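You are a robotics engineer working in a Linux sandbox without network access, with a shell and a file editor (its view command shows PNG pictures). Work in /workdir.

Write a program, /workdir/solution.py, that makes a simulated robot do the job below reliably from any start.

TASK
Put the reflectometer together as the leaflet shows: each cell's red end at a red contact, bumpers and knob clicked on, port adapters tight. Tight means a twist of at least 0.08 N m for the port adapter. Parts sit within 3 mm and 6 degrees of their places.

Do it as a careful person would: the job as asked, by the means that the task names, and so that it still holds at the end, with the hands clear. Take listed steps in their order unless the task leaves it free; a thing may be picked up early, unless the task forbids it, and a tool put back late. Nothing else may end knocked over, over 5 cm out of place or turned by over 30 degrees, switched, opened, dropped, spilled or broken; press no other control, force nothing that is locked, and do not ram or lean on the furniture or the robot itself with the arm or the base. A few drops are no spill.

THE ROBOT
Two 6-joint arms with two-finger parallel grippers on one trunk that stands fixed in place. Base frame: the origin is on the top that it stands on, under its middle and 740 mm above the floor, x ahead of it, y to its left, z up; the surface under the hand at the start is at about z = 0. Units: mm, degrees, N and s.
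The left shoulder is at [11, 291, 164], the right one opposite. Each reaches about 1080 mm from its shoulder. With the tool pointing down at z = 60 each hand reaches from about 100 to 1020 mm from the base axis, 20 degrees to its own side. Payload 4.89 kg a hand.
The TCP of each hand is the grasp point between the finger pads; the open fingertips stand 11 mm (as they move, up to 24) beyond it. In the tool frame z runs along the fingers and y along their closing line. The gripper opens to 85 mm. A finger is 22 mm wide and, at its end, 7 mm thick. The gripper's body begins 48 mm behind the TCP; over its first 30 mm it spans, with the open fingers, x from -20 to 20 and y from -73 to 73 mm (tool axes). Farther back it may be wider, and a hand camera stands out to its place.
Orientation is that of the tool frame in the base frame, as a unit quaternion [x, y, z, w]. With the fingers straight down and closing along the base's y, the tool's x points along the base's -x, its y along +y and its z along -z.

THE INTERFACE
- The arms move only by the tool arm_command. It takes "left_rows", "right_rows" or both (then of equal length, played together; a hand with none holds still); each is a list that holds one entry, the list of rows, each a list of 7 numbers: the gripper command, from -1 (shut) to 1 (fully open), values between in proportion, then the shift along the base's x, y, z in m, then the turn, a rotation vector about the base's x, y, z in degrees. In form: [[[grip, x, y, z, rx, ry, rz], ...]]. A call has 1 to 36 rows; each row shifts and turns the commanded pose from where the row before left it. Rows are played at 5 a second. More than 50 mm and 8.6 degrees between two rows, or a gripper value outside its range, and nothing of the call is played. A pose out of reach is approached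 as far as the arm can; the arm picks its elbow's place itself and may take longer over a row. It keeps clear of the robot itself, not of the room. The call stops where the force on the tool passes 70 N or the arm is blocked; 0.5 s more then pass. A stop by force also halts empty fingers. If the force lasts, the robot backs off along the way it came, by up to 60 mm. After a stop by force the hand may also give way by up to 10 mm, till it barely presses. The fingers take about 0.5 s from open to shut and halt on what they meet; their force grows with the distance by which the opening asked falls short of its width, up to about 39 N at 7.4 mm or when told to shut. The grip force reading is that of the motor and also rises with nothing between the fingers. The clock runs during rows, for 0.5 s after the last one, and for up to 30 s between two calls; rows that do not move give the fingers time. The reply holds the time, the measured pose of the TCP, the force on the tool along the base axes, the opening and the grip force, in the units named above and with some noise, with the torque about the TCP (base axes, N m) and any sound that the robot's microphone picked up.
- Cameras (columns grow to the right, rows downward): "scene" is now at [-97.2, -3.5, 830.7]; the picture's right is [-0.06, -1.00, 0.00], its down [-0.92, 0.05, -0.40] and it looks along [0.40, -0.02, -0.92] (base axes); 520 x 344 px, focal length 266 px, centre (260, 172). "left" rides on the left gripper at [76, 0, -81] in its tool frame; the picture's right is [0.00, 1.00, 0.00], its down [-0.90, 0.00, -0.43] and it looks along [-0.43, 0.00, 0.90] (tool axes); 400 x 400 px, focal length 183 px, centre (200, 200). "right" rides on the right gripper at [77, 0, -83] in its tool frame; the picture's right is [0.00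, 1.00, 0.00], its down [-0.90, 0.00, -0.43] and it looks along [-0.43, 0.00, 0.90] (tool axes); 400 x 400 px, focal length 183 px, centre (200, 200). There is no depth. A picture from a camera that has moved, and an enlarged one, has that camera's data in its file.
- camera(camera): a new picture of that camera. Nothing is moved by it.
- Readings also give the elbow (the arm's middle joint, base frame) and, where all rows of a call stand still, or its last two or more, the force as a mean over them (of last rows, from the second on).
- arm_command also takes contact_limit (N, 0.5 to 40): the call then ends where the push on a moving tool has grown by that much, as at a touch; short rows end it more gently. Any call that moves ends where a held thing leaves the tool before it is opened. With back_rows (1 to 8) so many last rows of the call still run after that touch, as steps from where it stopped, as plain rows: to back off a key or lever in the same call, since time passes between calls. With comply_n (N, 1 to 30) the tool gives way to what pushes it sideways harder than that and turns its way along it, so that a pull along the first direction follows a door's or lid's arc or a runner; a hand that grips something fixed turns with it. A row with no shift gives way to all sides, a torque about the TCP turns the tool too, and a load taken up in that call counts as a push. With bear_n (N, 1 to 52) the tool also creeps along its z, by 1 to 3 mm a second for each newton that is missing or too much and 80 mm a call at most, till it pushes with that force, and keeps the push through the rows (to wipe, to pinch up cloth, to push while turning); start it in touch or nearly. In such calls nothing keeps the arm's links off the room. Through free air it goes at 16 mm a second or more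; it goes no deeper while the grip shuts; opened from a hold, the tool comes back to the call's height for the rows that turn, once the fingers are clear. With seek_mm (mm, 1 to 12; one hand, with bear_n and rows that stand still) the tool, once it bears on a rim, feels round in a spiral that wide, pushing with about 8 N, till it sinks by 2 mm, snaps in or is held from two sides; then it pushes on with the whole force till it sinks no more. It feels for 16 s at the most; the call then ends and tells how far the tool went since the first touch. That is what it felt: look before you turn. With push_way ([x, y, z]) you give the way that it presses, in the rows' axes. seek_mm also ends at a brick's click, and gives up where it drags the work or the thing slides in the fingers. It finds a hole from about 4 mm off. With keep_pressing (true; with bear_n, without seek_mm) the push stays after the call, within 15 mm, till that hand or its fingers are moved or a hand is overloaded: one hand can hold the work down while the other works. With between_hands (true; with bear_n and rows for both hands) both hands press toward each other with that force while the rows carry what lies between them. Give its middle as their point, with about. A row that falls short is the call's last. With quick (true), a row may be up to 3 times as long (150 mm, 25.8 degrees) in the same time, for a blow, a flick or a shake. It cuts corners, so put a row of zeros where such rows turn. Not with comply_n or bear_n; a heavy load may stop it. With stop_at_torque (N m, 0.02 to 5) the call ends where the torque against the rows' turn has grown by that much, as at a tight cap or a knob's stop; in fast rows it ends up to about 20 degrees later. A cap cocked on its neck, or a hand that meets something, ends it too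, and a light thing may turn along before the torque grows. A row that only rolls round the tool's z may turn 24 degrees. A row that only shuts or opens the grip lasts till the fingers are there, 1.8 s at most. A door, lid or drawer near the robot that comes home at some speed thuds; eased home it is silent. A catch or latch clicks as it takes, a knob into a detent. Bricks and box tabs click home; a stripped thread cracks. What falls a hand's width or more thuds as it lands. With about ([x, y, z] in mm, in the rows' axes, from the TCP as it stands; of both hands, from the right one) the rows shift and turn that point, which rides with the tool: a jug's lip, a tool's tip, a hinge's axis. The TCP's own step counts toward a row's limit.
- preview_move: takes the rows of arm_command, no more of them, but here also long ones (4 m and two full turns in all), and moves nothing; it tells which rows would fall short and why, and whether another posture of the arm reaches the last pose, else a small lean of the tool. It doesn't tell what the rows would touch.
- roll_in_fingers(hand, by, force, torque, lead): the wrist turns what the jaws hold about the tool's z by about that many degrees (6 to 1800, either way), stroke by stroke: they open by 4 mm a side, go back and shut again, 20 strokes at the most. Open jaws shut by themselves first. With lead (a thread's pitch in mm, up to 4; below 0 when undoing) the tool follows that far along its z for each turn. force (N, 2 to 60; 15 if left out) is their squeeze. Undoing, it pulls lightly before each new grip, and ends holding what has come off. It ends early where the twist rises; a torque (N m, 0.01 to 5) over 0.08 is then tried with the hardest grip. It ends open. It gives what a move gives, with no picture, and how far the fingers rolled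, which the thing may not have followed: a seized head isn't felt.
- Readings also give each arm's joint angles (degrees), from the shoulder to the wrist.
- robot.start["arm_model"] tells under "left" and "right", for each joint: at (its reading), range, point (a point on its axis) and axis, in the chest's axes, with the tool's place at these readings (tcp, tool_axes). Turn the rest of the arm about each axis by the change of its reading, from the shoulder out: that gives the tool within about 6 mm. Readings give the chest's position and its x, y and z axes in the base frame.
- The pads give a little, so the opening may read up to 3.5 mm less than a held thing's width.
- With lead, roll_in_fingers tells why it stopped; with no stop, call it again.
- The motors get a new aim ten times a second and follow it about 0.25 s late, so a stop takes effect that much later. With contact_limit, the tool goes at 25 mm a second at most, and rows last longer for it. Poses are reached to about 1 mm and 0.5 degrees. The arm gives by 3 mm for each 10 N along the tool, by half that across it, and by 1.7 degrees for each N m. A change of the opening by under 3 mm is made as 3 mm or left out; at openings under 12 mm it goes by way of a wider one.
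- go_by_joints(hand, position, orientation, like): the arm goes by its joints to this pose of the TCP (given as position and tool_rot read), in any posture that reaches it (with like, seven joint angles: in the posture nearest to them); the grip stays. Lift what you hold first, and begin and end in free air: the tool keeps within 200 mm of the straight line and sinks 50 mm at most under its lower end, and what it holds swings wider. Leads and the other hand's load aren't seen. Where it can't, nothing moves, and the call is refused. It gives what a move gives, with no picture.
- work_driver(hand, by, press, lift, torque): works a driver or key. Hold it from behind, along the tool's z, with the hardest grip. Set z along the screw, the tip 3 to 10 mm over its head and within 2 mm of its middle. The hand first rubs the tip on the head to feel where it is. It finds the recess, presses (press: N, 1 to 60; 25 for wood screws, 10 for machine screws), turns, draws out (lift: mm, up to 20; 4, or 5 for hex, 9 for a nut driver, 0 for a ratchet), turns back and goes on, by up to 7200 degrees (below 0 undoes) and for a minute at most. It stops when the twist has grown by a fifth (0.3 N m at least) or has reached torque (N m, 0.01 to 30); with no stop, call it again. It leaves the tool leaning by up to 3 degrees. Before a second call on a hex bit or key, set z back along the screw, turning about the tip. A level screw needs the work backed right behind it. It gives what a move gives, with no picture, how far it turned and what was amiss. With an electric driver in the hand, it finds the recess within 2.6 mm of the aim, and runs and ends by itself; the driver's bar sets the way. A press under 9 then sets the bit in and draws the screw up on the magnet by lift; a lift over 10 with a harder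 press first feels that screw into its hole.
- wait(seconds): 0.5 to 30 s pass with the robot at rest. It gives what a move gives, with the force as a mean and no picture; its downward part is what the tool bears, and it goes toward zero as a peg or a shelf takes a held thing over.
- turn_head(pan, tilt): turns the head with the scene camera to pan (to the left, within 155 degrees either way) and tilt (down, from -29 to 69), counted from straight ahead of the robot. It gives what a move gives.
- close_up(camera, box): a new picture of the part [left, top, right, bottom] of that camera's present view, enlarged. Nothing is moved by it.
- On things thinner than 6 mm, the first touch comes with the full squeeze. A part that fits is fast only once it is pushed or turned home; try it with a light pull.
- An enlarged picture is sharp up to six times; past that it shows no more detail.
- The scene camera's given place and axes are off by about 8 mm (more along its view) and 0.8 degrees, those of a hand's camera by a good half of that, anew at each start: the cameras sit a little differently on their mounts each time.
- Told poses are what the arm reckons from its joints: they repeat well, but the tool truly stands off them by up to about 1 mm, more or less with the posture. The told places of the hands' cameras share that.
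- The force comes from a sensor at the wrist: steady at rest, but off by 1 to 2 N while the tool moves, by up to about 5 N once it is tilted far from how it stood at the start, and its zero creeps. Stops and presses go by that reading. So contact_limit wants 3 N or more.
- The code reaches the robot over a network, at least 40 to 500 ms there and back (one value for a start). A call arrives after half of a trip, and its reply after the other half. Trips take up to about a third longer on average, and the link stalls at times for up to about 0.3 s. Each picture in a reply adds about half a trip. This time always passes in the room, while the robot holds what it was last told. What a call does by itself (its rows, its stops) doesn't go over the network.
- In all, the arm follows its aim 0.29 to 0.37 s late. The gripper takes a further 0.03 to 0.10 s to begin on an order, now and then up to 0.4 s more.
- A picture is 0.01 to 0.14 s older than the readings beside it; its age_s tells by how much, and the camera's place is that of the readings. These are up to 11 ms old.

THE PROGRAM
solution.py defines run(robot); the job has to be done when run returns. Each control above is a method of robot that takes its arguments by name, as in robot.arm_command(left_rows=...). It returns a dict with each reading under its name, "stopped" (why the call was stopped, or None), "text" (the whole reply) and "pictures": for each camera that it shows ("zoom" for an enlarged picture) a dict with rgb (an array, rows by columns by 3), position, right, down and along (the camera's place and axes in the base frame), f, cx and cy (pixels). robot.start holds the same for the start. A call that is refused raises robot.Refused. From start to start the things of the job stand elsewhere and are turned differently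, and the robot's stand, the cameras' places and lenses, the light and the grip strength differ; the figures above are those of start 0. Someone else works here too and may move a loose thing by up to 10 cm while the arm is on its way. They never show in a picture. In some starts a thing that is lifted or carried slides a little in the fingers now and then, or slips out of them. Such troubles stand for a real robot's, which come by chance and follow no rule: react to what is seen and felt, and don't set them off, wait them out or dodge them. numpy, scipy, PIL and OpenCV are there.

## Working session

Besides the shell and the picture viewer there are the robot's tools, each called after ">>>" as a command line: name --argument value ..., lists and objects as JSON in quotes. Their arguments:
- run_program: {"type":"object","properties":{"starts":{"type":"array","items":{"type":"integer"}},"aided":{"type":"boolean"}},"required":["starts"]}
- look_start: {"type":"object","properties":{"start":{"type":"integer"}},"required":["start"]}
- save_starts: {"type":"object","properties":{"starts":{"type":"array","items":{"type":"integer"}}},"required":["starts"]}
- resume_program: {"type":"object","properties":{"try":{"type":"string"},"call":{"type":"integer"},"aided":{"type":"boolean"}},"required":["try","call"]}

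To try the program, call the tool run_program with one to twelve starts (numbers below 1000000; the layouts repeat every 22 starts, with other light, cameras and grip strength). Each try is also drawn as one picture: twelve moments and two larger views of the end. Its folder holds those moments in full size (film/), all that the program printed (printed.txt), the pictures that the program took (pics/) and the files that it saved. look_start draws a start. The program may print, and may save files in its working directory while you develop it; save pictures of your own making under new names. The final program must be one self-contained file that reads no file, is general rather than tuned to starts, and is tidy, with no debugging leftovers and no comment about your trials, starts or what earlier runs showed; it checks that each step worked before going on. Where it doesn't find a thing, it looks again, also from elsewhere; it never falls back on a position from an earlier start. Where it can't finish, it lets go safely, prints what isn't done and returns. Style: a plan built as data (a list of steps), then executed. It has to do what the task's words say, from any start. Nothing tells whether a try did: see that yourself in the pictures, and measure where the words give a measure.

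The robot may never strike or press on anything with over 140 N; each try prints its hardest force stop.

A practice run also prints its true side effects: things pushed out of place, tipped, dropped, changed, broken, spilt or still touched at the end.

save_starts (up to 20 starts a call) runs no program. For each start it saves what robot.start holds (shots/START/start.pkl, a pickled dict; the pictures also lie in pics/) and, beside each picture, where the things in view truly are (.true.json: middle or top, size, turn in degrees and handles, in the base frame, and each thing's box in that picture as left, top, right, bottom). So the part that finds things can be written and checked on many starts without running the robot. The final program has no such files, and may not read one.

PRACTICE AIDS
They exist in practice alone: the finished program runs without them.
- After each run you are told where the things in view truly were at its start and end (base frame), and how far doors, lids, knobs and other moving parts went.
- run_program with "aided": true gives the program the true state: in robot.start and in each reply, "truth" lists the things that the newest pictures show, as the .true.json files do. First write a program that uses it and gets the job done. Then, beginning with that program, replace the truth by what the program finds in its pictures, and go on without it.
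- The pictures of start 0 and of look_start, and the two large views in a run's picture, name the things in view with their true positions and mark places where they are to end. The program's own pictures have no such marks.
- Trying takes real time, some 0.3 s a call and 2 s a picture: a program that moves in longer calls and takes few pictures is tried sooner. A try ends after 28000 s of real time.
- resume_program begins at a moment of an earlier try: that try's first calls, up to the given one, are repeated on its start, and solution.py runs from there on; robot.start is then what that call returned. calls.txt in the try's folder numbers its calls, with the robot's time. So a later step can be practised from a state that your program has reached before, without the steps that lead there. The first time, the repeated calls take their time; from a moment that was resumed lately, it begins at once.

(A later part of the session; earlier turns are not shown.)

>>> run_program --starts '[112,113,114,115,116,117,118,119,120,121,122,123]'

```text
start 112: the program ran to its end; ended at 1288 s after 599 calls; force stops 0; side effects: none; picture: runs/035_start112/film.png
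truly, at the start (base frame, mm): back shell middle [263.0, 20.0, 22.0], turned -80.0 degrees; banded cell middle [284.0, -128.0, 9.0], turned -93.0 degrees; banded cell middle [175.0, -140.0, 9.0], turned 136.0 degrees; banded cell middle [299.0, -331.0, 9.0], turned 151.0 degrees; laser module middle [474.0, -372.0, 9.0], turned 102.0 degrees; detector module middle [328.0, -439.0, 9.0], turned 158.0 degrees; keypad board middle [503.0, 325.0, 29.0], turned -145.0 degrees; display module middle [370.0, -183.0, 6.0], turned 93.0 degrees; green key cap middle [394.0, -301.0, 10.0], turned 94.0 degrees; yellow key cap middle [453.0, -145.0, 10.0], turned 46.0 degrees; red key cap middle [463.0, -305.0, 10.0], turned -137.0 degrees; front shell middle [221.0, 282.0, 14.0], turned 1.0 degrees; jog knob middle [449.0, -255.0, 7.0], turned 106.0 degrees; port adapter middle [454.0, -193.0, 10.0], turned -93.0 degrees; port adapter middle [357.0, -352.0, 10.0], turned -116.0 degrees; corner bumper middle [395.0, 140.0, 8.0], turned -92.0 degrees
truly, at the end (base frame, mm): back shell middle [258.0, 16.0, 22.0], turned -85.0 degrees; keypad board middle [258.0, 16.0, 37.0], turned -85.0 degrees; display module middle [251.0, 48.0, 31.0], turned 95.0 degrees; yellow key cap middle [257.0, -48.0, 35.0], turned -7.0 degrees; front shell middle [257.0, 16.0, 41.0], turned -85.0 degrees; jog knob middle [289.0, -31.0, 48.0], turned 143.0 degrees; corner bumper middle [305.0, 118.0, 41.0], turned -27.0 degrees; corner bumper middle [322.0, -77.0, 41.0], turned -106.0 degrees; corner bumper middle [210.0, -86.0, 41.0], turned -71.0 degrees; corner bumper middle [193.0, 109.0, 41.0], turned -25.0 degrees
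Trying again: the fingers shut to 0.0 mm on the cell.
Trying again: the cell does not lie as it seemed to.
The reflectometer is together.

start 113: the program ran to its end; ended at 1292 s after 572 calls; force stops 0; side effects: none; picture: runs/035_start113/film.png
truly, at the start (base frame, mm): back shell middle [293.0, -34.0, 22.0], turned -94.0 degrees; banded cell middle [336.0, -286.0, 15.0], turned -55.0 degrees; banded cell middle [358.0, -317.0, 15.0], turned -55.0 degrees; banded cell middle [380.0, -349.0, 15.0], turned -55.0 degrees; laser module middle [65.0, -129.0, 9.0], turned 125.0 degrees; detector module middle [251.0, -334.0, 9.0], turned 66.0 degrees; keypad board middle [537.0, 240.0, 24.0], turned 121.0 degrees; display module middle [440.0, -484.0, 6.0], turned 90.0 degrees; blue key cap middle [455.0, -147.0, 10.0], turned -17.0 degrees; front shell middle [292.0, 245.0, 14.0], turned -128.0 degrees; port adapter middle [426.0, -194.0, 10.0], turned 163.0 degrees; port adapter middle [457.0, -345.0, 10.0], turned 7.0 degrees; corner bumper middle [424.0, 60.0, 8.0], turned 81.0 degrees; corner bumper middle [413.0, -13.0, 8.0], turned 121.0 degrees; corner bumper middle [363.0, -190.0, 8.0], turned 137.0 degrees; corner bumper middle [426.0, -93.0, 8.0], turned 17.0 degrees
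truly, at the end (base frame, mm): back shell middle [293.0, -33.0, 22.0], turned -94.0 degrees; keypad board middle [293.0, -33.0, 37.0], turned -94.0 degrees; display module middle [291.0, 0.0, 31.0], turned 86.0 degrees; green key cap middle [284.0, -68.0, 35.0], turned -78.0 degrees; yellow key cap middle [282.0, -96.0, 35.0], turned -149.0 degrees; blue key cap middle [257.0, -67.0, 35.0], turned 59.0 degrees; red key cap middle [255.0, -94.0, 35.0], turned -45.0 degrees; front shell middle [292.0, -33.0, 41.0], turned -94.0 degrees; jog knob middle [316.0, -85.0, 48.0], turned -146.0 degrees; corner bumper middle [355.0, 61.0, 41.0], turned -177.0 degrees; corner bumper middle [342.0, -134.0, 41.0], turned 35.0 degrees; corner bumper middle [231.0, -127.0, 41.0], turned -155.0 degrees; corner bumper middle [243.0, 69.0, 41.0], turned -2.0 degrees
The reflectometer is together.

start 114: the program ran to its end; ended at 1256 s after 568 calls; force stops 0; side effects: none; picture: runs/035_start114/film.png
truly, at the start (base frame, mm): back shell middle [214.0, 96.0, 22.0], turned 178.0 degrees; banded cell middle [200.0, -37.0, 15.0], turned -56.0 degrees; banded cell middle [222.0, -69.0, 15.0], turned -56.0 degrees; banded cell middle [141.0, -179.0, 9.0], turned 29.0 degrees; laser module middle [159.0, -263.0, 9.0], turned -79.0 degrees; detector module middle [373.0, -211.0, 9.0], turned -59.0 degrees; keypad board middle [502.0, 394.0, 29.0], turned 90.0 degrees; display module middle [344.0, -50.0, 6.0], turned -93.0 degrees; green key cap middle [551.0, -268.0, 10.0], turned 32.0 degrees; yellow key cap middle [317.0, -284.0, 10.0], turned 178.0 degrees; blue key cap middle [380.0, 161.0, 10.0], turned -65.0 degrees; red key cap middle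 [537.0, -201.0, 10.0], turned 146.0 degrees; front shell middle [265.0, 360.0, 14.0], turned 4.0 degrees; jog knob middle [366.0, -129.0, 7.0], turned 114.0 degrees; port adapter middle [480.0, -283.0, 10.0], turned -144.0 degrees; corner bumper middle [449.0, 182.0, 8.0], turned 42.0 degrees
truly, at the end (base frame, mm): back shell middle [215.0, 95.0, 22.0], turned 178.0 degrees; keypad board middle [215.0, 95.0, 37.0], turned 178.0 degrees; display module middle [247.0, 98.0, 31.0], turned -2.0 degrees; front shell middle [216.0, 95.0, 41.0], turned 178.0 degrees; jog knob middle [164.0, 69.0, 48.0], turned 157.0 degrees; corner bumper middle [119.0, 154.0, 41.0], turned 11.0 degrees
The reflectometer is together.

start 115: the program ran to its end; ended at 1320 s after 581 calls; force stops 0; side effects: none; picture: runs/035_start115/film.png
truly, at the start (base frame, mm): back shell middle [310.0, 22.0, 22.0], turned -91.0 degrees; banded cell middle [246.0, -160.0, 15.0], turned -94.0 degrees; banded cell middle [361.0, -144.0, 9.0], turned -175.0 degrees; banded cell middle [240.0, -236.0, 15.0], turned -94.0 degrees; laser module middle [379.0, -345.0, 9.0], turned 63.0 degrees; detector module middle [292.0, -367.0, 9.0], turned -162.0 degrees; keypad board middle [490.0, 354.0, 25.0], turned -157.0 degrees; display module middle [159.0, 5.0, 6.0], turned 16.0 degrees; green key cap middle [477.0, -110.0, 10.0], turned -101.0 degrees; blue key cap middle [407.0, 95.0, 10.0], turned -80.0 degrees; front shell middle [248.0, 340.0, 14.0], turned -127.0 degrees; jog knob middle [254.0, -430.0, 7.0], turned 68.0 degrees; port adapter middle [440.0, -225.0, 10.0], turned -83.0 degrees; port adapter middle [458.0, -275.0, 10.0], turned -61.0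 degrees; corner bumper middle [414.0, 177.0, 8.0], turned 92.0 degrees; corner bumper middle [451.0, 71.0, 8.0], turned -101.0 degrees
truly, at the end (base frame, mm): back shell middle [312.0, 28.0, 22.0], turned -92.0 degrees; keypad board middle [312.0, 28.0, 37.0], turned -92.0 degrees; display module middle [309.0, 60.0, 31.0], turned -92.0 degrees; blue key cap middle [278.0, -7.0, 35.0], turned 8.0 degrees; front shell middle [312.0, 28.0, 41.0], turned -92.0 degrees; jog knob middle [337.0, -23.0, 48.0], turned 125.0 degrees; port adapter middle [354.0, 83.0, 60.0], turned -12.0 degrees; corner bumper middle [372.0, 124.0, 41.0], turned 15.0 degrees; corner bumper middle [363.0, -72.0, 41.0], turned -118.0 degrees; corner bumper middle [260.0, 128.0, 41.0], turned -23.0 degrees; corner bumper middle [252.0, -67.0, 41.0], turned 10.0 degrees
The reflectometer is together.

start 116: the program ran to its end; ended at 1684 s after 732 calls; force stops 0; side effects: none; picture: runs/035_start116/film.png
truly, at the start (base frame, mm): back shell middle [295.0, -80.0, 22.0], turned -90.0 degrees; banded cell middle [160.0, -168.0, 9.0], turned -171.0 degrees; banded cell middle [366.0, -291.0, 9.0], turned -175.0 degrees; laser module middle [461.0, -241.0, 9.0], turned 156.0 degrees; detector module middle [297.0, -557.0, 9.0], turned 30.0 degrees; keypad board middle [361.0, 193.0, 29.0], turned -79.0 degrees; display module middle [550.0, -383.0, 6.0], turned -76.0 degrees; yellow key cap middle [403.0, -326.0, 10.0], turned -86.0 degrees; front shell middle [87.0, 188.0, 14.0], turned -131.0 degrees; jog knob middle [403.0, -424.0, 7.0], turned 43.0 degrees; port adapter middle [384.0, -270.0, 10.0], turned -94.0 degrees; port adapter middle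 [311.0, -435.0, 10.0], turned 164.0 degrees; corner bumper middle [399.0, 15.0, 8.0], turned -175.0 degrees; corner bumper middle [443.0, -33.0, 8.0], turned -17.0 degrees; corner bumper middle [401.0, -148.0, 8.0], turned 132.0 degrees; corner bumper middle [402.0, -214.0, 8.0], turned -52.0 degrees
truly, at the end (base frame, mm): back shell middle [294.0, -82.0, 22.0], turned -89.0 degrees; laser module middle [294.0, -116.0, 12.0], turned -89.0 degrees; keypad board middle [294.0, -82.0, 37.0], turned -89.0 degrees; display module middle [290.0, -50.0, 31.0], turned 91.0 degrees; red key cap middle [262.0, -146.0, 35.0], turned 53.0 degrees; front shell middle [294.0, -82.0, 41.0], turned -89.0 degrees; jog knob middle [322.0, -132.0, 48.0], turned 89.0 degrees; corner bumper middle [236.0, 15.0, 41.0], turned 170.0 degrees; corner bumper middle [348.0, 16.0, 41.0], turned -91.0 degrees; corner bumper middle [351.0, -180.0, 41.0], turned -109.0 degrees; corner bumper middle [239.0, -181.0, 41.0], turned -14.0 degrees
Trying again: the cell slipped out of the fingers.
Trying again: the port adapter slipped out of the fingers.
Trying again: the port adapter slipped out of the fingers.
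Trying again: the port adapter slipped out of the fingers.
The reflectometer is together.

start 117: the program ran to its end; ended at 1393 s after 570 calls; force stops 0; side effects: none; picture: runs/035_start117/film.png
truly, at the start (base frame, mm): back shell middle [309.0, 26.0, 22.0], turned -92.0 degrees; banded cell middle [59.0, -123.0, 9.0], turned -171.0 degrees; banded cell middle [319.0, -180.0, 15.0], turned -91.0 degrees; banded cell middle [98.0, -216.0, 9.0], turned 97.0 degrees; laser module middle [447.0, -400.0, 9.0], turned 164.0 degrees; detector module middle [238.0, -301.0, 9.0], turned -33.0 degrees; keypad board middle [528.0, 319.0, 29.0], turned 37.0 degrees; display module middle [123.0, 18.0, 6.0], turned -35.0 degrees; green key cap middle [535.0, -315.0, 10.0], turned 105.0 degrees; yellow key cap middle [183.0, -419.0, 10.0], turned -171.0 degrees; blue key cap middle [460.0, -118.0, 10.0], turned 117.0 degrees; front shell middle [195.0, 300.0, 14.0], turned 87.0 degrees; jog knob middle [504.0, -384.0, 7.0], turned 89.0 degrees; port adapter middle [406.0, -112.0, 10.0], turned 180.0 degrees; port adapter middle [458.0, -234.0, 10.0], turned -46.0 degrees; corner bumper middle [325.0, 191.0, 8.0], turned -89.0 degrees
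truly, at the end (base frame, mm): back shell middle [239.0, 51.0, 22.0], turned -89.0 degrees; keypad board middle [240.0, 51.0, 37.0], turned -89.0 degrees; display module middle [236.0, 83.0, 31.0], turned -90.0 degrees; blue key cap middle [207.0, 14.0, 35.0], turned -152.0 degrees; front shell middle [239.0, 51.0, 41.0], turned -89.0 degrees; jog knob middle [267.0, 1.0, 48.0], turned 149.0 degrees; port adapter middle [279.0, 108.0, 60.0], turned -109.0 degrees; port adapter middle [279.0, 68.0, 60.0], turned -25.0 degrees; corner bumper middle [296.0, -46.0, 41.0], turned -155.0 degrees; corner bumper middle [182.0, 149.0, 41.0], turned -115.0 degrees; corner bumper middle [294.0, 150.0, 41.0], turned -10.0 degrees; corner bumper middle [184.0, -47.0, 41.0], turned -63.0 degrees
Trying again: the work was not where it had been.
The reflectometer is together.

start 118: the program ran to its end; ended at 1314 s after 564 calls; force stops 0; side effects: none; picture: runs/035_start118/film.png
truly, at the start (base frame, mm): back shell middle [284.0, -61.0, 22.0], turned -88.0 degrees; banded cell middle [97.0, -215.0, 9.0], turned -114.0 degrees; banded cell middle [271.0, -232.0, 15.0], turned -117.0 degrees; banded cell middle [280.0, -331.0, 15.0], turned -90.0 degrees; laser module middle [502.0, -408.0, 9.0], turned 165.0 degrees; detector module middle [407.0, -293.0, 9.0], turned 94.0 degrees; keypad board middle [437.0, 23.0, 29.0], turned 93.0 degrees; display module middle [108.0, -76.0, 6.0], turned -81.0 degrees; front shell middle [141.0, 208.0, 14.0], turned 26.0 degrees; jog knob middle [410.0, -532.0, 7.0], turned 114.0 degrees; port adapter middle [403.0, -341.0, 10.0], turned -134.0 degrees; port adapter middle [435.0, -230.0, 10.0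], turned 149.0 degrees; corner bumper middle [403.0, -137.0, 8.0], turned -107.0 degrees; corner bumper middle [389.0, -248.0, 8.0], turned -88.0 degrees; leaflet middle [604.0, -110.0, 133.0], turned -90.0 degrees; board rest middle [415.0, 170.0, 8.0], turned -90.0 degrees
truly, at the end (base frame, mm): back shell middle [283.0, -62.0, 22.0], turned -88.0 degrees; keypad board middle [283.0, -62.0, 37.0], turned -88.0 degrees; display module middle [278.0, -30.0, 31.0], turned -89.0 degrees; green key cap middle [278.0, -98.0, 35.0], turned -87.0 degrees; yellow key cap middle [279.0, -127.0, 35.0], turned 112.0 degrees; blue key cap middle [251.0, -99.0, 35.0], turned -149.0 degrees; red key cap middle [252.0, -127.0, 35.0], turned 172.0 degrees; front shell middle [283.0, -62.0, 41.0], turned -88.0 degrees; corner bumper middle [224.0, 35.0, 41.0], turned -121.0 degrees; corner bumper middle [230.0, -161.0, 41.0], turned 127.0 degrees
The reflectometer is together.

start 119: the program ran to its end; ended at 1333 s after 617 calls; force stops 0; side effects: none; picture: runs/035_start119/film.png
truly, at the start (base frame, mm): back shell middle [244.0, -89.0, 22.0], turned -176.0 degrees; banded cell middle [243.0, -271.0, 15.0], turned -83.0 degrees; banded cell middle [350.0, -303.0, 9.0], turned 116.0 degrees; banded cell middle [248.0, -444.0, 9.0], turned -95.0 degrees; laser module middle [337.0, -379.0, 9.0], turned 12.0 degrees; detector module middle [334.0, -460.0, 9.0], turned -113.0 degrees; keypad board middle [483.0, 226.0, 26.0], turned -30.0 degrees; display module middle [505.0, -420.0, 6.0], turned -100.0 degrees; green key cap middle [323.0, -248.0, 10.0], turned -18.0 degrees; yellow key cap middle [488.0, -512.0, 10.0], turned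 28.0 degrees; front shell middle [233.0, 236.0, 14.0], turned 129.0 degrees; jog knob middle [397.0, -431.0, 7.0], turned -144.0 degrees; port adapter middle [473.0, -231.0, 10.0], turned -4.0 degrees; port adapter middle [469.0, -291.0, 10.0], turned 30.0 degrees; corner bumper middle [442.0, 77.0, 8.0], turned -40.0 degrees; corner bumper middle [342.0, 46.0, 8.0], turned 28.0 degrees
truly, at the end (base frame, mm): back shell middle [246.0, -88.0, 22.0], turned -176.0 degrees; keypad board middle [246.0, -88.0, 37.0], turned -176.0 degrees; display module middle [277.0, -82.0, 31.0], turned 4.0 degrees; front shell middle [246.0, -88.0, 41.0], turned -176.0 degrees; jog knob middle [198.0, -119.0, 48.0], turned -79.0 degrees; port adapter middle [305.0, -124.0, 60.0], turned -43.0 degrees; port adapter middle [265.0, -127.0, 60.0], turned 96.0 degrees; corner bumper middle [144.0, -39.0, 41.0], turned 128.0 degrees; corner bumper middle [152.0, -151.0, 41.0], turned 106.0 degrees; corner bumper middle [348.0, -137.0, 41.0], turned 18.0 degrees; corner bumper middle [340.0, -25.0, 41.0], turned -27.0 degrees
The reflectometer is together.

start 120: the program ran to its end; ended at 1303 s after 612 calls; force stops 0; side effects: none; picture: runs/035_start120/film.png
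truly, at the start (base frame, mm): back shell middle [182.0, -38.0, 22.0], turned 49.0 degrees; banded cell middle [253.0, -231.0, 15.0], turned -78.0 degrees; banded cell middle [261.0, -268.0, 15.0], turned -78.0 degrees; banded cell middle [270.0, -305.0, 15.0], turned -78.0 degrees; laser module middle [61.0, -285.0, 9.0], turned -125.0 degrees; detector module middle [335.0, -393.0, 9.0], turned 160.0 degrees; keypad board middle [452.0, 230.0, 29.0], turned 92.0 degrees; display module middle [363.0, -308.0, 6.0], turned -88.0 degrees; yellow key cap middle [331.0, -565.0, 10.0], turned 19.0 degrees; blue key cap middle [449.0, -431.0, 10.0], turned -31.0 degrees; red key cap middle [450.0, -195.0, 10.0], turned 84.0 degrees; front shell middle [201.0, 263.0, 14.0], turned -85.0 degrees; jog knob middle [359.0, -478.0, 7.0], turned -106.0 degrees; port adapter middle [426.0, -335.0, 10.0], turned 142.0 degrees; port adapter middle [402.0, -443.0, 10.0], turned 161.0 degrees; corner bumper middle [392.0, 57.0, 8.0], turned -12.0 degrees
truly, at the end (base frame, mm): back shell middle [182.0, -38.0, 22.0], turned 49.0 degrees; keypad board middle [182.0, -38.0, 37.0], turned 48.0 degrees; display module middle [164.0, -65.0, 31.0], turned 49.0 degrees; red key cap middle [249.0, -12.0, 35.0], turned 55.0 degrees; front shell middle [182.0, -38.0, 41.0], turned 49.0 degrees; jog knob middle [195.0, 17.0, 48.0], turned -11.0 degrees; port adapter middle [115.0, -54.0, 60.0], turned -109.0 degrees; port adapter middle [141.0, -24.0, 60.0], turned -101.0 degrees; corner bumper middle [75.0, -75.0, 41.0], turned 74.0 degrees; corner bumper middle [205.0, 72.0, 41.0], turned 95.0 degrees; corner bumper middle [289.0, -2.0, 41.0], turned 23.0 degrees; corner bumper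 middle [159.0, -149.0, 41.0], turned 123.0 degrees
Trying again: the keypad board slipped out of the fingers.
Trying again: the yellow key cap slipped out of the fingers.
Trying again: the yellow key cap slipped out of the fingers.
The reflectometer is together.

start 121: the program ran to its end; ended at 1348 s after 542 calls; force stops 0; side effects: none; picture: runs/035_start121/film.png
truly, at the start (base frame, mm): back shell middle [193.0, 32.0, 22.0], turned 89.0 degrees; banded cell middle [250.0, -147.0, 15.0], turned -98.0 degrees; banded cell middle [245.0, -185.0, 15.0], turned -98.0 degrees; banded cell middle [79.0, -139.0, 9.0], turned -152.0 degrees; laser module middle [151.0, -273.0, 9.0], turned 164.0 degrees; detector module middle [469.0, -449.0, 9.0], turned 88.0 degrees; keypad board middle [374.0, 23.0, 15.0], turned -147.0 degrees; display module middle [358.0, -174.0, 6.0], turned 3.0 degrees; green key cap middle [415.0, -376.0, 10.0], turned 16.0 degrees; yellow key cap middle [477.0, -95.0, 10.0], turned -147.0 degrees; blue key cap middle [390.0, -35.0, 10.0], turned 13.0 degrees; red key cap middle [434.0, -150.0, 10.0], turned -7.0 degrees; front shell middle [230.0, 317.0, 14.0], turned -107.0 degrees; jog knob middle [316.0, -286.0, 7.0], turned -16.0 degrees; port adapter middle [443.0, -205.0, 10.0], turned -31.0 degrees; port adapter middle [482.0, -302.0, 10.0], turned -101.0 degrees
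truly, at the end (base frame, mm): back shell middle [193.0, 30.0, 22.0], turned 88.0 degrees; keypad board middle [193.0, 30.0, 37.0], turned 88.0 degrees; display module middle [196.0, -2.0, 31.0], turned -92.0 degrees; yellow key cap middle [200.0, 94.0, 35.0], turned -164.0 degrees; blue key cap middle [227.0, 65.0, 35.0], turned 102.0 degrees; front shell middle [193.0, 30.0, 41.0], turned 89.0 degrees; jog knob middle [167.0, 81.0, 48.0], turned 43.0 degrees; port adapter middle [152.0, 15.0, 60.0], turned -21.0 degrees; corner bumper middle [140.0, 130.0, 41.0], turned 51.0 degrees; corner bumper middle [252.0, 126.0, 41.0], turned -6.0 degrees; corner bumper middle [134.0, -66.0, 41.0], turned 16.0 degrees; corner bumper middle [246.0, -70.0, 41.0], turned 140.0 degrees
The reflectometer is together.

start 122: the program ran to its end; ended at 1252 s after 577 calls; force stops 0; side effects: none; picture: runs/035_start122/film.png
truly, at the start (base frame, mm): back shell middle [295.0, 70.0, 22.0], turned -90.0 degrees; banded cell middle [248.0, -58.0, 9.0], turned 102.0 degrees; banded cell middle [147.0, -27.0, 9.0], turned -5.0 degrees; banded cell middle [255.0, -184.0, 15.0], turned -90.0 degrees; laser module middle [427.0, -241.0, 9.0], turned 49.0 degrees; detector module middle [421.0, -306.0, 9.0], turned -122.0 degrees; keypad board middle [455.0, 372.0, 27.0], turned -164.0 degrees; display module middle [347.0, -102.0, 6.0], turned 103.0 degrees; front shell middle [273.0, 375.0, 14.0], turned 93.0 degrees; port adapter middle [453.0, -66.0, 10.0], turned -18.0 degrees; port adapter middle [427.0, -138.0, 10.0], turned -66.0 degrees; corner bumper middle [401.0, 214.0, 8.0], turned -39.0 degrees; corner bumper middle [411.0, 99.0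, 8.0], turned -32.0 degrees; corner bumper middle [448.0, 153.0, 8.0], turned -66.0 degrees; corner bumper middle [399.0, -14.0, 8.0], turned 97.0 degrees; leaflet middle [599.0, 40.0, 133.0], turned -92.0 degrees
truly, at the end (base frame, mm): back shell middle [292.0, 71.0, 22.0], turned -90.0 degrees; keypad board middle [292.0, 71.0, 37.0], turned -90.0 degrees; display module middle [288.0, 103.0, 31.0], turned 90.0 degrees; front shell middle [292.0, 71.0, 41.0], turned -90.0 degrees; port adapter middle [332.0, 127.0, 60.0], turned 12.0 degrees; port adapter middle [332.0, 87.0, 60.0], turned -3.0 degrees; corner bumper middle [236.0, -27.0, 41.0], turned -35.0 degrees; corner bumper middle [348.0, -27.0, 41.0], turned -46.0 degrees; corner bumper middle [348.0, 169.0, 41.0], turned -159.0 degrees; corner bumper middle [236.0, 169.0, 41.0], turned -114.0 degrees
The reflectometer is together.

start 123: the program ran to its end; ended at 1310 s after 594 calls; force stops 0; side effects: none; picture: runs/035_start123/film.png
truly, at the start (base frame, mm): back shell middle [187.0, -69.0, 22.0], turned 91.0 degrees; banded cell middle [260.0, -244.0, 15.0], turned -92.0 degrees; banded cell middle [168.0, -265.0, 9.0], turned 85.0 degrees; banded cell middle [270.0, -404.0, 9.0], turned -72.0 degrees; laser module middle [391.0, -352.0, 9.0], turned 1.0 degrees; detector module middle [206.0, -541.0, 9.0], turned 125.0 degrees; keypad board middle [457.0, 231.0, 30.0], turned 167.0 degrees; display module middle [377.0, -193.0, 6.0], turned 14.0 degrees; green key cap middle [281.0, -532.0, 10.0], turned 124.0 degrees; yellow key cap middle [494.0, -374.0, 10.0], turned 175.0 degrees; blue key cap middle [431.0, -565.0, 10.0], turned -22.0 degrees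; red key cap middle [331.0, -522.0, 10.0], turned 39.0 degrees; front shell middle [145.0, 215.0, 14.0], turned 132.0 degrees; jog knob middle [439.0, -427.0, 7.0], turned 131.0 degrees; port adapter middle [461.0, -301.0, 10.0], turned -148.0 degrees; port adapter middle [406.0, -279.0, 10.0], turned -85.0 degrees
truly, at the end (base frame, mm): back shell middle [186.0, -69.0, 22.0], turned 91.0 degrees; banded cell middle [186.0, -135.0, 12.0], turned 91.0 degrees; banded cell middle [187.0, -104.0, 12.0], turned -89.0 degrees; banded cell middle [187.0, -72.0, 12.0], turned 91.0 degrees; laser module middle [186.0, -35.0, 12.0], turned 90.0 degrees; keypad board middle [186.0, -69.0, 37.0], turned 90.0 degrees; display module middle [190.0, -101.0, 31.0], turned 90.0 degrees; yellow key cap middle [192.0, -5.0, 35.0], turned -54.0 degrees; front shell middle [186.0, -69.0, 41.0], turned 90.0 degrees; jog knob middle [158.0, -19.0, 48.0], turned -155.0 degrees; port adapter middle [146.0, -85.0, 60.0], turned -87.0 degrees; port adapter middle [146.0, -125.0, 60.0], turned 4.0 degrees; corner bumper middle [243.0, -167.0, 41.0], turned -52.0 degrees; corner bumper middle [131.0, -168.0, 41.0], turned 132.0 degrees; corner bumper middle [129.0, 28.0, 41.0], turned -37.0 degrees; corner bumper middle [241.0, 29.0, 41.0], turned -111.0 degrees
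Trying again: the corner bumper slipped out of the fingers.
The reflectometer is together.
```

```bash
cd /workdir; python3 summ.py 035; grep -l CRASH runs/035*/log.txt; grep "hardest" runs/035*/printed.txt runs/035*/log.txt | head
```

```text
035_start112 1: -0.3 | 2: X X L E0 0.0 | 3: 0.0 | 4: -0.1 | 5: 0.2 | 6: <0.78 x0.6 y-0.8 z0.4 p-3.2> -0.2 | 7: -0.3 | 8: -0.1 | 9: -0.5 | 10: -0.2 | 11: 3.1 <0.92 x0.1 y0.3 z3.7 p-0.4> -0.2 | 12: 16.8 14.8~-0.9 16.8~-0.3 | 13: 0.4 f1.7 p0.5* | 14: 4.6~-1.6 f1.6 p0.8* | 15: 7.8~0.6 f2.0 p0.5* | 16: 7.2~0.2 f1.6 p0.2* | 17: 0.2 R f0.2 | 18: 0.5 R f0.0 | 19: 0.1 f1.2 p0.0* | 20: END leaflet 509 0
035_start113 1: -0.0 | 2: -0.1 | 3: -0.3 | 4: -0.0 | 5: 0.1 | 6: -0.3 | 7: DOWN -1.0 | 8: -0.1 | 9: 0.0 | 10: -0.5 | 11: -0.5 | 12: 13.9 15.7~-0.5 | 13: 8.6~0.3 f1.1 p-0.1* | 14: 8.2~0.1 f0.9 p-0.1* | 15: 0.1 f1.0 p-0.3* | 16: 0.1 f1.1 p-0.2* | 17: 0.4 R f-0.5 | 18: 0.1 R f-0.5 | 19: DOWN -1.1 f0.6 p-0.6* | 20: END leaflet 504 -1
035_start114 1: -0.1 | 2: -0.1 | 3: 0.5 | 4: 0.0 | 5: 2.7 -0.3 | 6: -0.4 | 7: -0.3 | 8: 0.1 | 9: -0.5 | 10: 0.3 | 11: 0.1 | 12: 16.0 16.4~0.1 | 13: 0.3 f1.9 p0.5* | 14: 0.6 f1.9 p0.7* | 15: 0.3 f2.2 p1.1* | 16: -0.3 f1.8 p0.6* | 17: 0.6 R f0.3 | 18: -0.0 R f0.2 | 19: 0.2 f2.2 p0.9* | 20: END leaflet 512 -2
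035_start115 1: 0.5 | 2: -0.1 | 3: -0.3 | 4: 3.0 2.8~-0.1 | 5: -0.2 | 6: -0.8 | 7: -0.1 | 8: -0.0 | 9: -0.1 | 10: -0.5 | 11: -0.5 | 12: 16.7 15.9~-0.3 | 13: 0.2 f2.3 p1.1* | 14: -0.4 f2.1 p0.9* | 15: 0.3 f2.1 p1.0* | 16: 0.2 f1.5 p0.2* | 17: 0.5 R f-0.4 | 18: 0.9 R f-0.1 | 19: DOWN -0.9 f0.7 p-0.5* | 20: END leaflet 512 -0
035_start116 1: -0.1 | 2: 13.4 0.4 | 3: na DOWN SLIP L E0 0.2 | 4: 0.3 | 5: -0.2 | 6: -0.7 | 7: 5.8~0.1 | 8: DOWN 5.0~-0.7 | 9: -0.3 | 10: -0.9 | 11: 5.4 6.0~3.3 6.2~3.1 DOWN <0.77 x-1.1 y-1.1 z3.3 p-0.9> 0.7 | 12: 15.0 0.0 | 13: 7.5~-2.2 f1.8 p0.4* | 14: 0.4 f2.2 p0.9* | 15: 0.6 f2.1 p0.8* | 16: 0.2 f1.8 p0.5* | 17: 0.4 R f0.5 | 18: DOWN (thud) SLIP L E0 SLIP L E1 DOWN (thud) SLIP L E0 0.4 R f0.7 | 19: -1.0 f1.7 p0.1* | 20: END leaflet 514 1
035_start117 1: X 0.5 | 2: 0.8 | 3: -0.2 | 4: -0.0 | 5: 0.2 | 6: -0.4 | 7: -0.1 | 8: -0.7 | 9: DOWN 0.1 | 10: -0.6 | 11: 0.7 | 12: -0.1 | 13: 7.5~0.1 f2.0 p0.9* | 14: -0.0 f2.1 p0.8* | 15: 0.1 f1.7 p0.7* | 16: 0.7 f2.5 p1.3* | 17: 0.5 R f0.8 | 18: 0.3 R f0.6 | 19: -0.4 f1.4 p0.2* | 20: END leaflet 516 0
035_start118 1: -0.2 | 2: -0.1 | 3: 0.1 | 4: -0.5 | 5: -0.4 | 6: 0.2 | 7: -0.1 | 8: na na na na na na na na na DOWN -0.1 | 9: -0.4 | 10: -0.6 | 11: -0.5 | 12: 0.1 | 13: -0.1 f1.2 p-0.1* | 14: -0.1 f1.1 p0.0* | 15: 0.0 f1.3 p-0.0* | 16: 0.3 f1.2 p0.2* | 17: 0.6 R f-0.2 | 18: -0.1 R f-0.2 | 19: -1.2 f0.7 p-0.7* | 20: END leaflet 509 -0
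035_start119 1: -0.6 | 2: 0.0 | 3: -0.3 | 4: 0.7 | 5: -0.3 | 6: <0.87 x-1.9 y-0.9 z0.3 p1.1> -0.4 | 7: -0.1 | 8: L L E0 DOWN 0.2 | 9: -0.4 | 10: -0.0 | 11: 0.1 | 12: <0.76 x0.8 y-1.9 z0.3 p-0.1> 16.6 16.4~16.2 16.2~-0.9 | 13: 0.1 f2.4 p1.2* | 14: 0.3 f1.6 p0.5* | 15: 0.2 f1.8 p0.7* | 16: 0.1 f1.8 p0.8* | 17: 0.8 R f0.5 | 18: 0.4 R f0.2 | 19: -0.2 f1.7 p0.3* | 20: END leaflet 512 1
035_start120 1: -0.6 | 2: -0.1 | 3: 0.2 | 4: na na na -0.3 | 5: 0.1 | 6: SLIP L E0 -0.4 | 7: 0.0 | 8: 0.0 | 9: SLIP L E2 DOWN (thud) SLIP L E0 -0.0 | 10: -0.5 | 11: 0.5 | 12: -0.1 | 13: -0.0 f1.5 p0.6* | 14: <0.90 x-2.1 y-0.4 z-2.2 p-1.0> 6.2~-0.9 f1.8 p0.6* | 15: 0.1 f1.9 p0.8* | 16: -0.2 f1.8 p0.7* | 17: 0.2 R f0.3 | 18: 0.6 R f-0.0 | 19: 0.1 f1.7 p0.4* | 20: END leaflet 514 0
035_start121 1: -0.7 | 2: 0.5 | 3: -0.2 | 4: 0.4 | 5: 3.1 3.3~0.2 | 6: -0.3 | 7: -0.7 | 8: -0.1 | 9: -0.8 | 10: 0.1 | 11: 0.5 | 12: -0.5 | 13: 0.1 f1.6 p0.2* | 14: 0.6 f1.5 p0.5* | 15: 0.3 f1.5 p0.4* | 16: 7.7~-0.1 f1.4 p0.2* | 17: 0.2 R f0.9 | 18: 0.2 R f0.4 | 19: 0.1 f2.1 p0.7* | 20: END leaflet 518 0
035_start122 1: DOWN 0.4 | 2: 0.6 | 3: -0.4 | 4: 2.8 -0.1 | 5: 0.1 | 6: -0.6 | 7: 4.4~-1.1 | 8: -0.1 | 9: DOWN -0.5 | 10: -0.3 | 11: 0.1 | 12: -0.3 | 13: 0.4 f2.4 p1.1* | 14: 7.9~0.5 f2.1 p0.8* | 15: 0.4 f2.6 p1.3* | 16: 0.4 f2.3 p1.3* | 17: 0.3 R f0.7 | 18: 0.1 R f1.0 | 19: -0.7 f1.5 p0.2* | 20: END leaflet 509 -3
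035_start123 1: -0.3 | 2: -0.2 | 3: -0.8 | 4: -0.1 | 5: -0.5 | 6: -0.1 | 7: -0.4 | 8: -0.0 | 9: -0.5 | 10: DOWN -0.7 | 11: -0.1 | 12: 16.4 17.0~0.2 | 13: SLIP L E1 DOWN 0.7 f1.4 p0.1* | 14: 0.4 f1.3 p0.0* | 15: 0.6 f1.5 p0.2* | 16: -0.1 f1.1 p-0.1* | 17: -0.1 R f0.1 | 18: 0.0 R f0.3 | 19: 5.6~-0.7 f0.8 p-0.2* | 20: END leaflet 512 -1
```

```bash
cd /workdir; X='fallen|trim|mark' ./st 035_start116 18 100 | cut -c1-190; X='fallen|trim|mark' ./st 035_start120 9 100 | grep -B12 -A3 thud | cut -c1-190
```

```text
=== step 18 port adapter call 573 cpu 164.56
pick port adapter <310.83 -432.86 0.00 y63.43 t0.00> right grip(0,0,y0,w19.5) lie 0 False 30.72 [-33.15 281.58 27.71 6.36 -0.26 -0.03] room 85.28
#575 t1264 r22  [355.6 -454.6 109.0] F [0.3 1.2 0.7] o 28.80 0.10  
sighted port adapter <311.70 -434.17 0.00 y63.43 t0.00> 1.00 off [0.87 -1.31 0.00] @0576
pick port adapter <311.70 -434.17 0.00 y63.43 t0.00> right grip(0,0,y0,w19.5) lie 0 False 29.03 [-33.27 282.73 27.71 6.48 -0.26 -0.03] room 86.38
#578 t1267 r4  [333.2 -444.7 109.0] F [0.3 0.6 0.5] o 28.80 0.00  
again port adapter <311.74 -434.28 -1.33 y63.43 t0.00> 0.90 off [0.04 -0.11 -1.33] @0579
#580 t1271 r12 lim5 [320.3 -438.7 54.9] F [0.0 0.5 1.7] o 28.80 0.00  
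#581 t1274 r10 lim4 [313.9 -436.4 28.1] F [-0.2 0.8 1.1] o 28.80 0.00  
#582 t1275 r1  [314.0 -436.4 28.1] F [0.2 0.9 1.3] o 19.60 36.50  
set down at <390.00 -320.00 0.00 y60.00 t0.00>
#584 t1284 r15  [393.0 -322.3 111.3] F [-0.2 0.8 0.2] o 19.60 36.80  
in hand port adapter 0.92 107 [-0.05 0.48 0.01] [0.00 0.00 0.00] @0585
#586 t1289 r16 lim5 [393.3 -322.6 33.0] F [0.2 0.7 0.8] o 19.60 37.10  
#587 t1291 r7 lim3 [393.0 -322.4 28.1] F [0.4 0.7 0.9] o 19.60 36.80 row 6  TOUCH 
#588 t1292 r1  [393.0 -322.4 28.1] F [0.3 0.9 1.0] o 27.60 0.20  
#589 t1294 r7  [411.4 -333.5 108.9] F [0.0 0.7 0.3] o 27.60 0.20  
pick port adapter <390.75 -320.45 -0.03 y60.16 t0.21> right grip(0,0,y0,w19.5) lie 0 True 1.50 [-6.16 317.43 26.85 -23.68 0.00 0.00] room 116.64
#591 t1298 r7  [450.2 -354.4 109.1] F [0.4 0.8 0.3] o 27.60 0.00  
sighted port adapter <390.69 -319.99 -0.02 y60.16 t0.21> 1.00 off [-0.06 0.46 0.00] @0592
pick port adapter <390.69 -319.99 -0.02 y60.16 t0.21> right grip(0,0,y0,w19.5) lie 0 True 1.48 [-6.08 317.51 26.85 -23.76 0.00 0.00] room 116.67
#594 t1302 r6  [390.0 -320.2 108.7] F [1.1 0.5 0.7] o 27.60 0.10  
again port adapter <390.71 -320.05 0.03 y60.16 t0.21> 0.82 off [0.02 -0.06 0.06] @0595
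#596 t1306 r11 lim5 [390.4 -320.1 55.0] F [0.7 0.4 0.6] o 27.60 0.00  
#597 t1309 r10 lim4 [390.3 -320.4 26.9] F [0.7 0.5 0.6] o 27.60 0.00  
#598 t1310 r1  [390.3 -320.4 26.8] F [0.4 0.7 1.2] o 19.60 37.00  
#600 t1315 r27  [392.5 -226.2 110.0] F [0.6 0.3 -0.1] o 0.00 30.00 row 15  the held thing left the tool {'heard': 'thud'}
SETBACK the port adapter slipped out of the fingers
#602 t1318 r8  [418.8 -210.8 210.2] F [0.4 0.3 0.4] o 85.20 0.10  
spots [395.70 -257.05 0.00]
#605 t1323 r10  [422.1 -247.7 109.4] F [0.6 1.6 1.2] o 85.20 0.10  
#607 t1325 r5  [448.6 -237.6 107.4] F [0.3 1.1 0.3] o 85.20 0.10  
examined port adapter 0 <395.75 -257.25 -0.02 y0.00 t0.03> 0.98 @0606 @0608
pick port adapter <395.75 -257.25 0.00 y0.00 t0.00> right grip(0,0,y0,w19.5) lie 0 True 1.48 [4.85 348.31 26.88 10.15 0.00 0.00] room 119.05
#610 t1342 r10  [462.2 -239.6 109.4] F [0.4 0.3 0.5] o 28.40 0.10  
sighted port adapter <395.60 -257.36 0.00 y0.00 t0.00> 1.00 off [-0.15 -0.11 0.00] @0611
pick port adapter <395.60 -257.36 0.00 y0.00 t0.00> right grip(0,0,y0,w19.5) lie 0 True 1.41 [4.83 348.12 26.88 10.17 0.00 0.00] room 119.05
#613 t1347 r6  [395.2 -257.0 108.9] F [0.9 0.3 0.2] o 28.40 0.00  
again port adapter <395.65 -257.28 0.04 y0.00 t0.00> 0.82 off [0.05 0.08 0.04] @0614
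#615 t1350 r11 lim5 [395.5 -257.0 54.9] F [0.6 0.2 0.7] o 28.40 0.00  
#616 t1353 r10 lim4 [395.2 -257.0 27.3] F [0.6 0.3 0.7] o 28.40 0.10  
#617 t1355 r1  [395.2 -257.1 27.3] F [0.6 0.3 0.3] o 18.80 36.60  
#619 t1358 r21  [395.4 -257.2 110.6] F [1.0 0.4 0.4] o 0.00 29.80 row 7  the held thing left the tool 
SETBACK the port adapter slipped out of the fingers
#621 t1361 r8  [425.4 -257.1 210.2] F [0.5 0.4 0.2] o 85.20 0.10  
spots [396.00 -259.00 12.00]
#624 t1365 r7  [464.8 -258.7 123.4] F [0.5 0.6 0.7] o 85.20 0.00  
#626 t1368 r6  [396.5 -259.0 122.9] F [1.3 0.4 0.4] o 85.20 0.00  
examined port adapter 1 <395.93 -260.71 -0.01 y-75.37 t0.01> 0.93 @0625 @0627
pick port adapter <395.93 -260.71 0.00 y-75.37 t0.00> right grip(0,0,y0,w19.5) lie 1 False 0.79 [-23.67 359.68 26.46 -41.84 -0.44 0.55] room 132.94
#629 t1388 r19  [397.5 -266.0 109.4] F [-2.8 0.3 1.8] o 28.80 0.00  
sighted port adapter <395.67 -261.18 0.00 y-75.99 t0.00> 0.68 off [-0.26 -0.47 0.00] @0630
pick port adapter <395.67 -261.18 0.00 y-75.99 t0.00> right grip(0,0,y0,w19.5) lie 1 False 0.04 [-23.96 357.38 26.46 -42.18 -0.44 0.56] room 132.75
#632 t1392 r7  [419.2 -357.0 109.6] F [-2.9 1.0 1.4] o 28.80 0.10  
again port adapter <395.81 -260.94 -0.80 y-75.56 t0.63> 0.67 off [0.13 0.23 -0.80] @0633
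#634 t1397 r18 lim5 [404.9 -295.7 45.9] F [-2.8 0.3 1.5] o 28.80 0.10  
#635 t1400 r10 lim4 [399.9 -276.8 26.4] F [-2.4 0.1 1.4] o 28.80 0.00  
#636 t1401 r1  [400.0 -277.0 26.5] F [-2.9 -0.3 1.7] o 18.40 36.80  
set down at <430.00 -240.00 0.00 y-100.00 t0.00>
#638 t1411 r25  [433.0 -223.7 109.0] F [2.6 0.7 -0.1] o 18.40 36.90  
in hand port adapter 0.82 67 [0.26 0.30 0.05] [0.00 0.00 0.00] @0639
#640 t1415 r16 lim5 [433.5 -223.8 30.7] F [3.1 0.9 0.7] o 18.40 36.70  
#641 t1417 r7 lim3 [433.4 -223.8 26.1] F [2.8 0.7 1.0] o 18.40 36.30 row 6  TOUCH 
#642 t1419 r1  [433.4 -223.8 26.1] F [2.7 1.5 0.6] o 27.60 0.00  
#643 t1422 r9  [447.5 -141.9 109.0] F [2.8 1.0 0.2] o 27.60 0.00  
pick port adapter <430.86 -240.05 -0.12 y-99.85 t0.05> right grip(0,0,y0,w19.5) lie 0 True 1.96 [6.92 390.05 26.76 -136.77 -0.00 0.00] room 131.26
#645 t1428 r14  [386.3 -292.8 109.4] F [0.8 0.6 0.3] o 27.20 0.00  
sighted port adapter <430.90 -240.87 -0.12 y-99.85 t0.05> 1.00 off [0.04 -0.83 0.00] @0646
pick port adapter <430.90 -240.87 -0.12 y-99.85 t0.05> right grip(0,0,y0,w19.5) lie 0 True 1.57 [6.80 389.71 26.76 -121.65 -0.00 0.00] room 121.48
#648 t1432 r7  [431.0 -240.2 109.4] F [0.5 0.8 0.1] o 27.60 0.00  
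again port adapter <430.87 -240.93 -1.15 y-99.85 t0.05> 0.84 off [-0.03 -0.06 -1.03] @0649
#650 t1436 r11 lim5 [430.8 -241.0 54.9] F [0.6 0.3 0.7] o 27.20 0.10  
#651 t1439 r10 lim4 [430.3 -241.0 27.0] F [0.8 0.6 0.7] o 27.20 0.00  
#652 t1440 r1  [430.4 -240.9 27.1] F [0.9 0.6 1.1] o 19.60 36.70  
#654 t1444 r16  [380.2 -126.6 110.1] F [0.2 0.5 0.7] o 0.00 26.40 row 12  the held thing left the tool {'heard': 'thud'}
SETBACK the port adapter slipped out of the fingers
#656 t1448 r8  [380.2 -156.5 210.3] F [0.3 0.5 0.2] o 85.20 0.10  
spots [415.47 -194.21 0.00] [325.69 -128.32 51.51] [353.00 -13.50 12.00] [354.50 -155.00 12.00]
#659 t1453 r9  [403.2 -261.7 122.7] F [0.2 0.7 0.7] o 85.20 0.00  
#661 t1455 r6  [415.2 -194.6 122.9] F [0.7 -0.1 0.5] o 85.20 0.10  
examined port adapter 0 <415.25 -193.97 0.02 y-0.00 t0.05> 1.01 @0660 @0662
pick port adapter <415.25 -193.98 -0.00 y-0.00 t0.00> right grip(0,0,y0,w19.5) lie 0 True 1.40 [13.94 399.27 26.88 -118.94 0.00 0.00] room 120.33
#664 t1473 r7  [397.1 -260.6 108.3] F [0.8 0.9 0.5] o 28.00 0.00  
sighted port adapter <415.43 -193.97 -0.00 y-0.00 t0.00> 0.99 off [0.18 0.01 0.00] @0665
pick port adapter <415.43 -193.97 -0.00 y-0.00 t0.00> right grip(0,0,y0,w19.5) lie 0 True 1.59 [13.93 399.44 26.88 -103.93 0.00 0.00] room 115.75
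#667 t1478 r7  [415.4 -193.9 108.5] F [0.7 0.2 0.7] o 28.00 0.00  
again port adapter <415.26 -194.04 -0.62 y-0.00 t0.00> 0.85 off [-0.17 -0.07 -0.62] @0668
#669 t1481 r11 lim5 [415.5 -194.2 54.6] F [0.4 0.4 1.0] o 28.00 0.20  
#670 t1484 r10 lim4 [415.5 -193.9 26.8] F [0.7 0.6 1.2] o 28.00 0.00  
#671 t1486 r1  [415.6 -193.9 26.9] F [0.9 0.7 1.7] o 19.60 36.80  
#673 t1490 r15  [334.0 -65.5 109.4] F [0.9 0.4 0.5] o 19.60 36.60  
work <294.10 -81.82 0.15 y-89.15 t0.04> 0.72 584 @0674
in hand port adapter 0.92 107 [0.30 0.46 0.18] [0.00 0.00 0.00] @0675
#676 t1494 r4 lim5 [337.0 -69.2 93.5] F [0.6 0.6 0.7] o 19.60 36.80  
#677 t1496 r7 lim5 [332.8 -65.5 85.0] F [0.8 1.0 0.7] o 19.60 37.10  
#678 t1499 r7 lim5 [334.1 -65.4 85.4] F [0.5 0.5 0.6] o 19.60 36.80  
#679 t1501 r7 lim5 [333.2 -65.5 85.9] F [0.5 0.8 0.5] o 19.60 36.90  
#680 t1503 r12 lim4 [333.4 -65.6 80.9] F [0.5 0.7 1.5] o 19.60 36.50 row 6  TOUCH 
proud 0.38 [-0.06 -0.30]
misfit [0.30 3.68 0.16]
#266 t542 r4  [479.4 -627.7 90.7] F [1.5 -0.2 0.4] o 84.90 0.10  
examined yellow key cap 2 <433.04 -613.28 0.91 y-0.00 t0.02> 1.20 @0265 @0267
pick yellow key cap <433.02 -613.30 0.00 y-0.00 t0.00> right grip(0,0,y0,w18.4) lie 2 False 0.04 [-36.36 589.81 26.49 15.46 -0.66 -0.26] room 133.08
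#269 t551 r7  [436.3 -614.7 90.5] F [2.5 -0.5 0.1] o 27.60 0.10  
sighted yellow key cap <432.76 -612.84 0.00 y-0.00 t0.00> 0.95 off [-0.25 0.46 0.00] @0270
pick yellow key cap <432.76 -612.84 0.00 y-0.00 t0.00> right grip(0,0,y0,w18.4) lie 2 False 0.01 [-36.34 589.39 26.49 15.44 -0.66 -0.26] room 133.13
#272 t554 r7  [510.7 -633.6 90.4] F [2.0 0.0 0.3] o 27.60 0.10  
again yellow key cap <432.73 -612.84 0.35 y0.00 t0.30> 0.93 off [-0.03 0.01 0.35] @0273
#274 t557 r13 lim5 [467.2 -622.2 46.0] F [2.7 0.0 0.5] o 27.60 0.00  
#275 t560 r10 lim4 [448.8 -616.9 26.5] F [2.2 -0.1 0.9] o 27.60 0.10  
#276 t561 r1  [448.9 -617.1 26.7] F [2.4 -0.6 1.2] o 17.90 30.10  
set down at <330.00 -100.00 0.03 y-100.00 t0.00>
#278 t568 r36  [482.9 -415.3 211.4] F [2.3 0.2 0.2] o 0.00 24.20 row 21  the held thing left the tool {'heard': 'thud'}
SETBACK the yellow key cap slipped out of the fingers
#280 t572 r13  [497.9 -441.1 210.0] F [0.3 0.2 -0.3] o 85.10 0.00  
spots [411.08 -497.67 0.00]
```

```bash
cd /workdir; grep -n "candidate front\|^missing" runs/034_start111/log.txt | head -20; grep -n "candidate front\|^missing" runs/035_start123/log.txt | head;  grep -h "^missing" runs/03[45]*/log.txt | sort | uniq -c; X='fallen|trim|mark|^#' ./st 035_start119 8 100 | head -30; ls -S runs/034_start111/rec | head -5
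```

```text
83:missing [('front shell', 1), ('board rest', 1)]
422:missing [('front shell', 1)]
626:missing [('front shell', 1)]
661:missing [('front shell', 1)]
823:missing []
26:  candidate front shell [147.52 215.79 -1.29] 131.45 0.89
27:  candidate front shell [147.56 215.77 -1.28] -48.56 0.52
84:missing [('board rest', 1)]
314:  candidate front shell [147.42 215.69 -0.92] 131.44 0.89
315:  candidate front shell [147.52 215.67 -1.05] -48.57 0.52
349:missing []
625:missing []
      3 missing [('blue key cap', 1)]
      1 missing [('board rest', 1), ('blue key cap', 1)]
     10 missing [('board rest', 1)]
      1 missing [('corner bumper', 2)]
      1 missing [('front shell', 1), ('board rest', 1)]
      7 missing [('front shell', 1)]
     56 missing []
=== step 8 blue key cap call 200 cpu 70.86
leaflet <516.00 -104.00 0.00 y0.00 t0.00> 0.70
shell 0.81 0.81 0.82 0.36
survey <511.89 -102.81 0.00 y0.85 t0.00> <244.79 -88.99 -0.03 y-175.19 t0.00>
missing [('blue key cap' 1)]
spots
leaflet <516.00 -104.00 0.00 y0.00 t0.00> 0.70
shell 0.81 0.81 0.81 0.35
survey <511.94 -102.88 0.00 y0.84 t0.00> <244.85 -89.01 -0.15 y-175.19 t0.00>
missing [('blue key cap' 1)]
spots [151.44 -488.27 0.00]
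examined blue key cap 0 <151.39 -489.24 0.02 y-0.00 t0.16> 0.90 @0231 @0233
pick blue key cap <151.37 -489.23 0.00 y-0.00 t0.00> right grip(0,0,y0,w14) lie 0 False 39.16 [-59.47 266.02 27.74 21.77 -0.62 -0.35] room 32.90
sighted blue key cap <151.61 -489.27 0.00 y-0.00 t0.00> 0.82 off [0.24 -0.04 0.00] @0236
pick blue key cap <151.61 -489.27 0.00 y-0.00 t0.00> right grip(0,0,y0,w14) lie 0 False 39.03 [-59.43 266.28 27.74 21.74 -0.62 -0.35] room 33.13
again blue key cap <151.63 -489.32 0.36 y-0.00 t0.00> 0.88 off [0.02 -0.05 0.36] @0239
set down at <370.00 -320.00 0.00 y-0.00 t0.00>
in hand blue key cap 0.62 82 [1.43 0.37 0.31] [0.00 0.00 0.00] @0245
pick blue key cap <369.87 -320.42 0.88 y-0.25 t0.05> right grip(0,0,y0,w14) lie 0 True 0.78 [-6.49 296.38 30.87 -8.76 0.00 0.00] room 115.51
sighted blue key cap <369.54 -320.54 0.88 y-0.25 t0.05> 0.72 off [-0.33 -0.12 -0.00] @0252
pick blue key cap <369.54 -320.54 0.88 y-0.25 t0.05> right grip(0,0,y0,w14) lie 0 True 0.60 [-6.52 295.99 30.87 -8.73 0.00 0.00] room 115.52
again blue key cap <369.64 -320.42 0.77 y-0.25 t0.05> 0.95 off [0.10 0.12 -0.12] @0255
work <245.22 -88.81 -0.48 y-175.06 t0.12> 0.71 1006 @0261
in hand blue key cap 0.71 66 [-0.44 0.22 -0.04] [0.00 0.00 0.00] @0262
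proud 0.22 [0.36 -0.31]
misfit [0.52 0.22 0.11]
work <245.11 -88.68 -0.35 y-175.09 t0.12> 0.70 1067 @0270
inspect blue key cap <0.26 -0.61 0.00 y-0.00 t0.13> 0.94 likeness 1.00 @0271
=== step 9 yellow key cap call 271 cpu 119.42
0011.pkl
0214.pkl
0344.pkl
0330.pkl
0429.pkl
```

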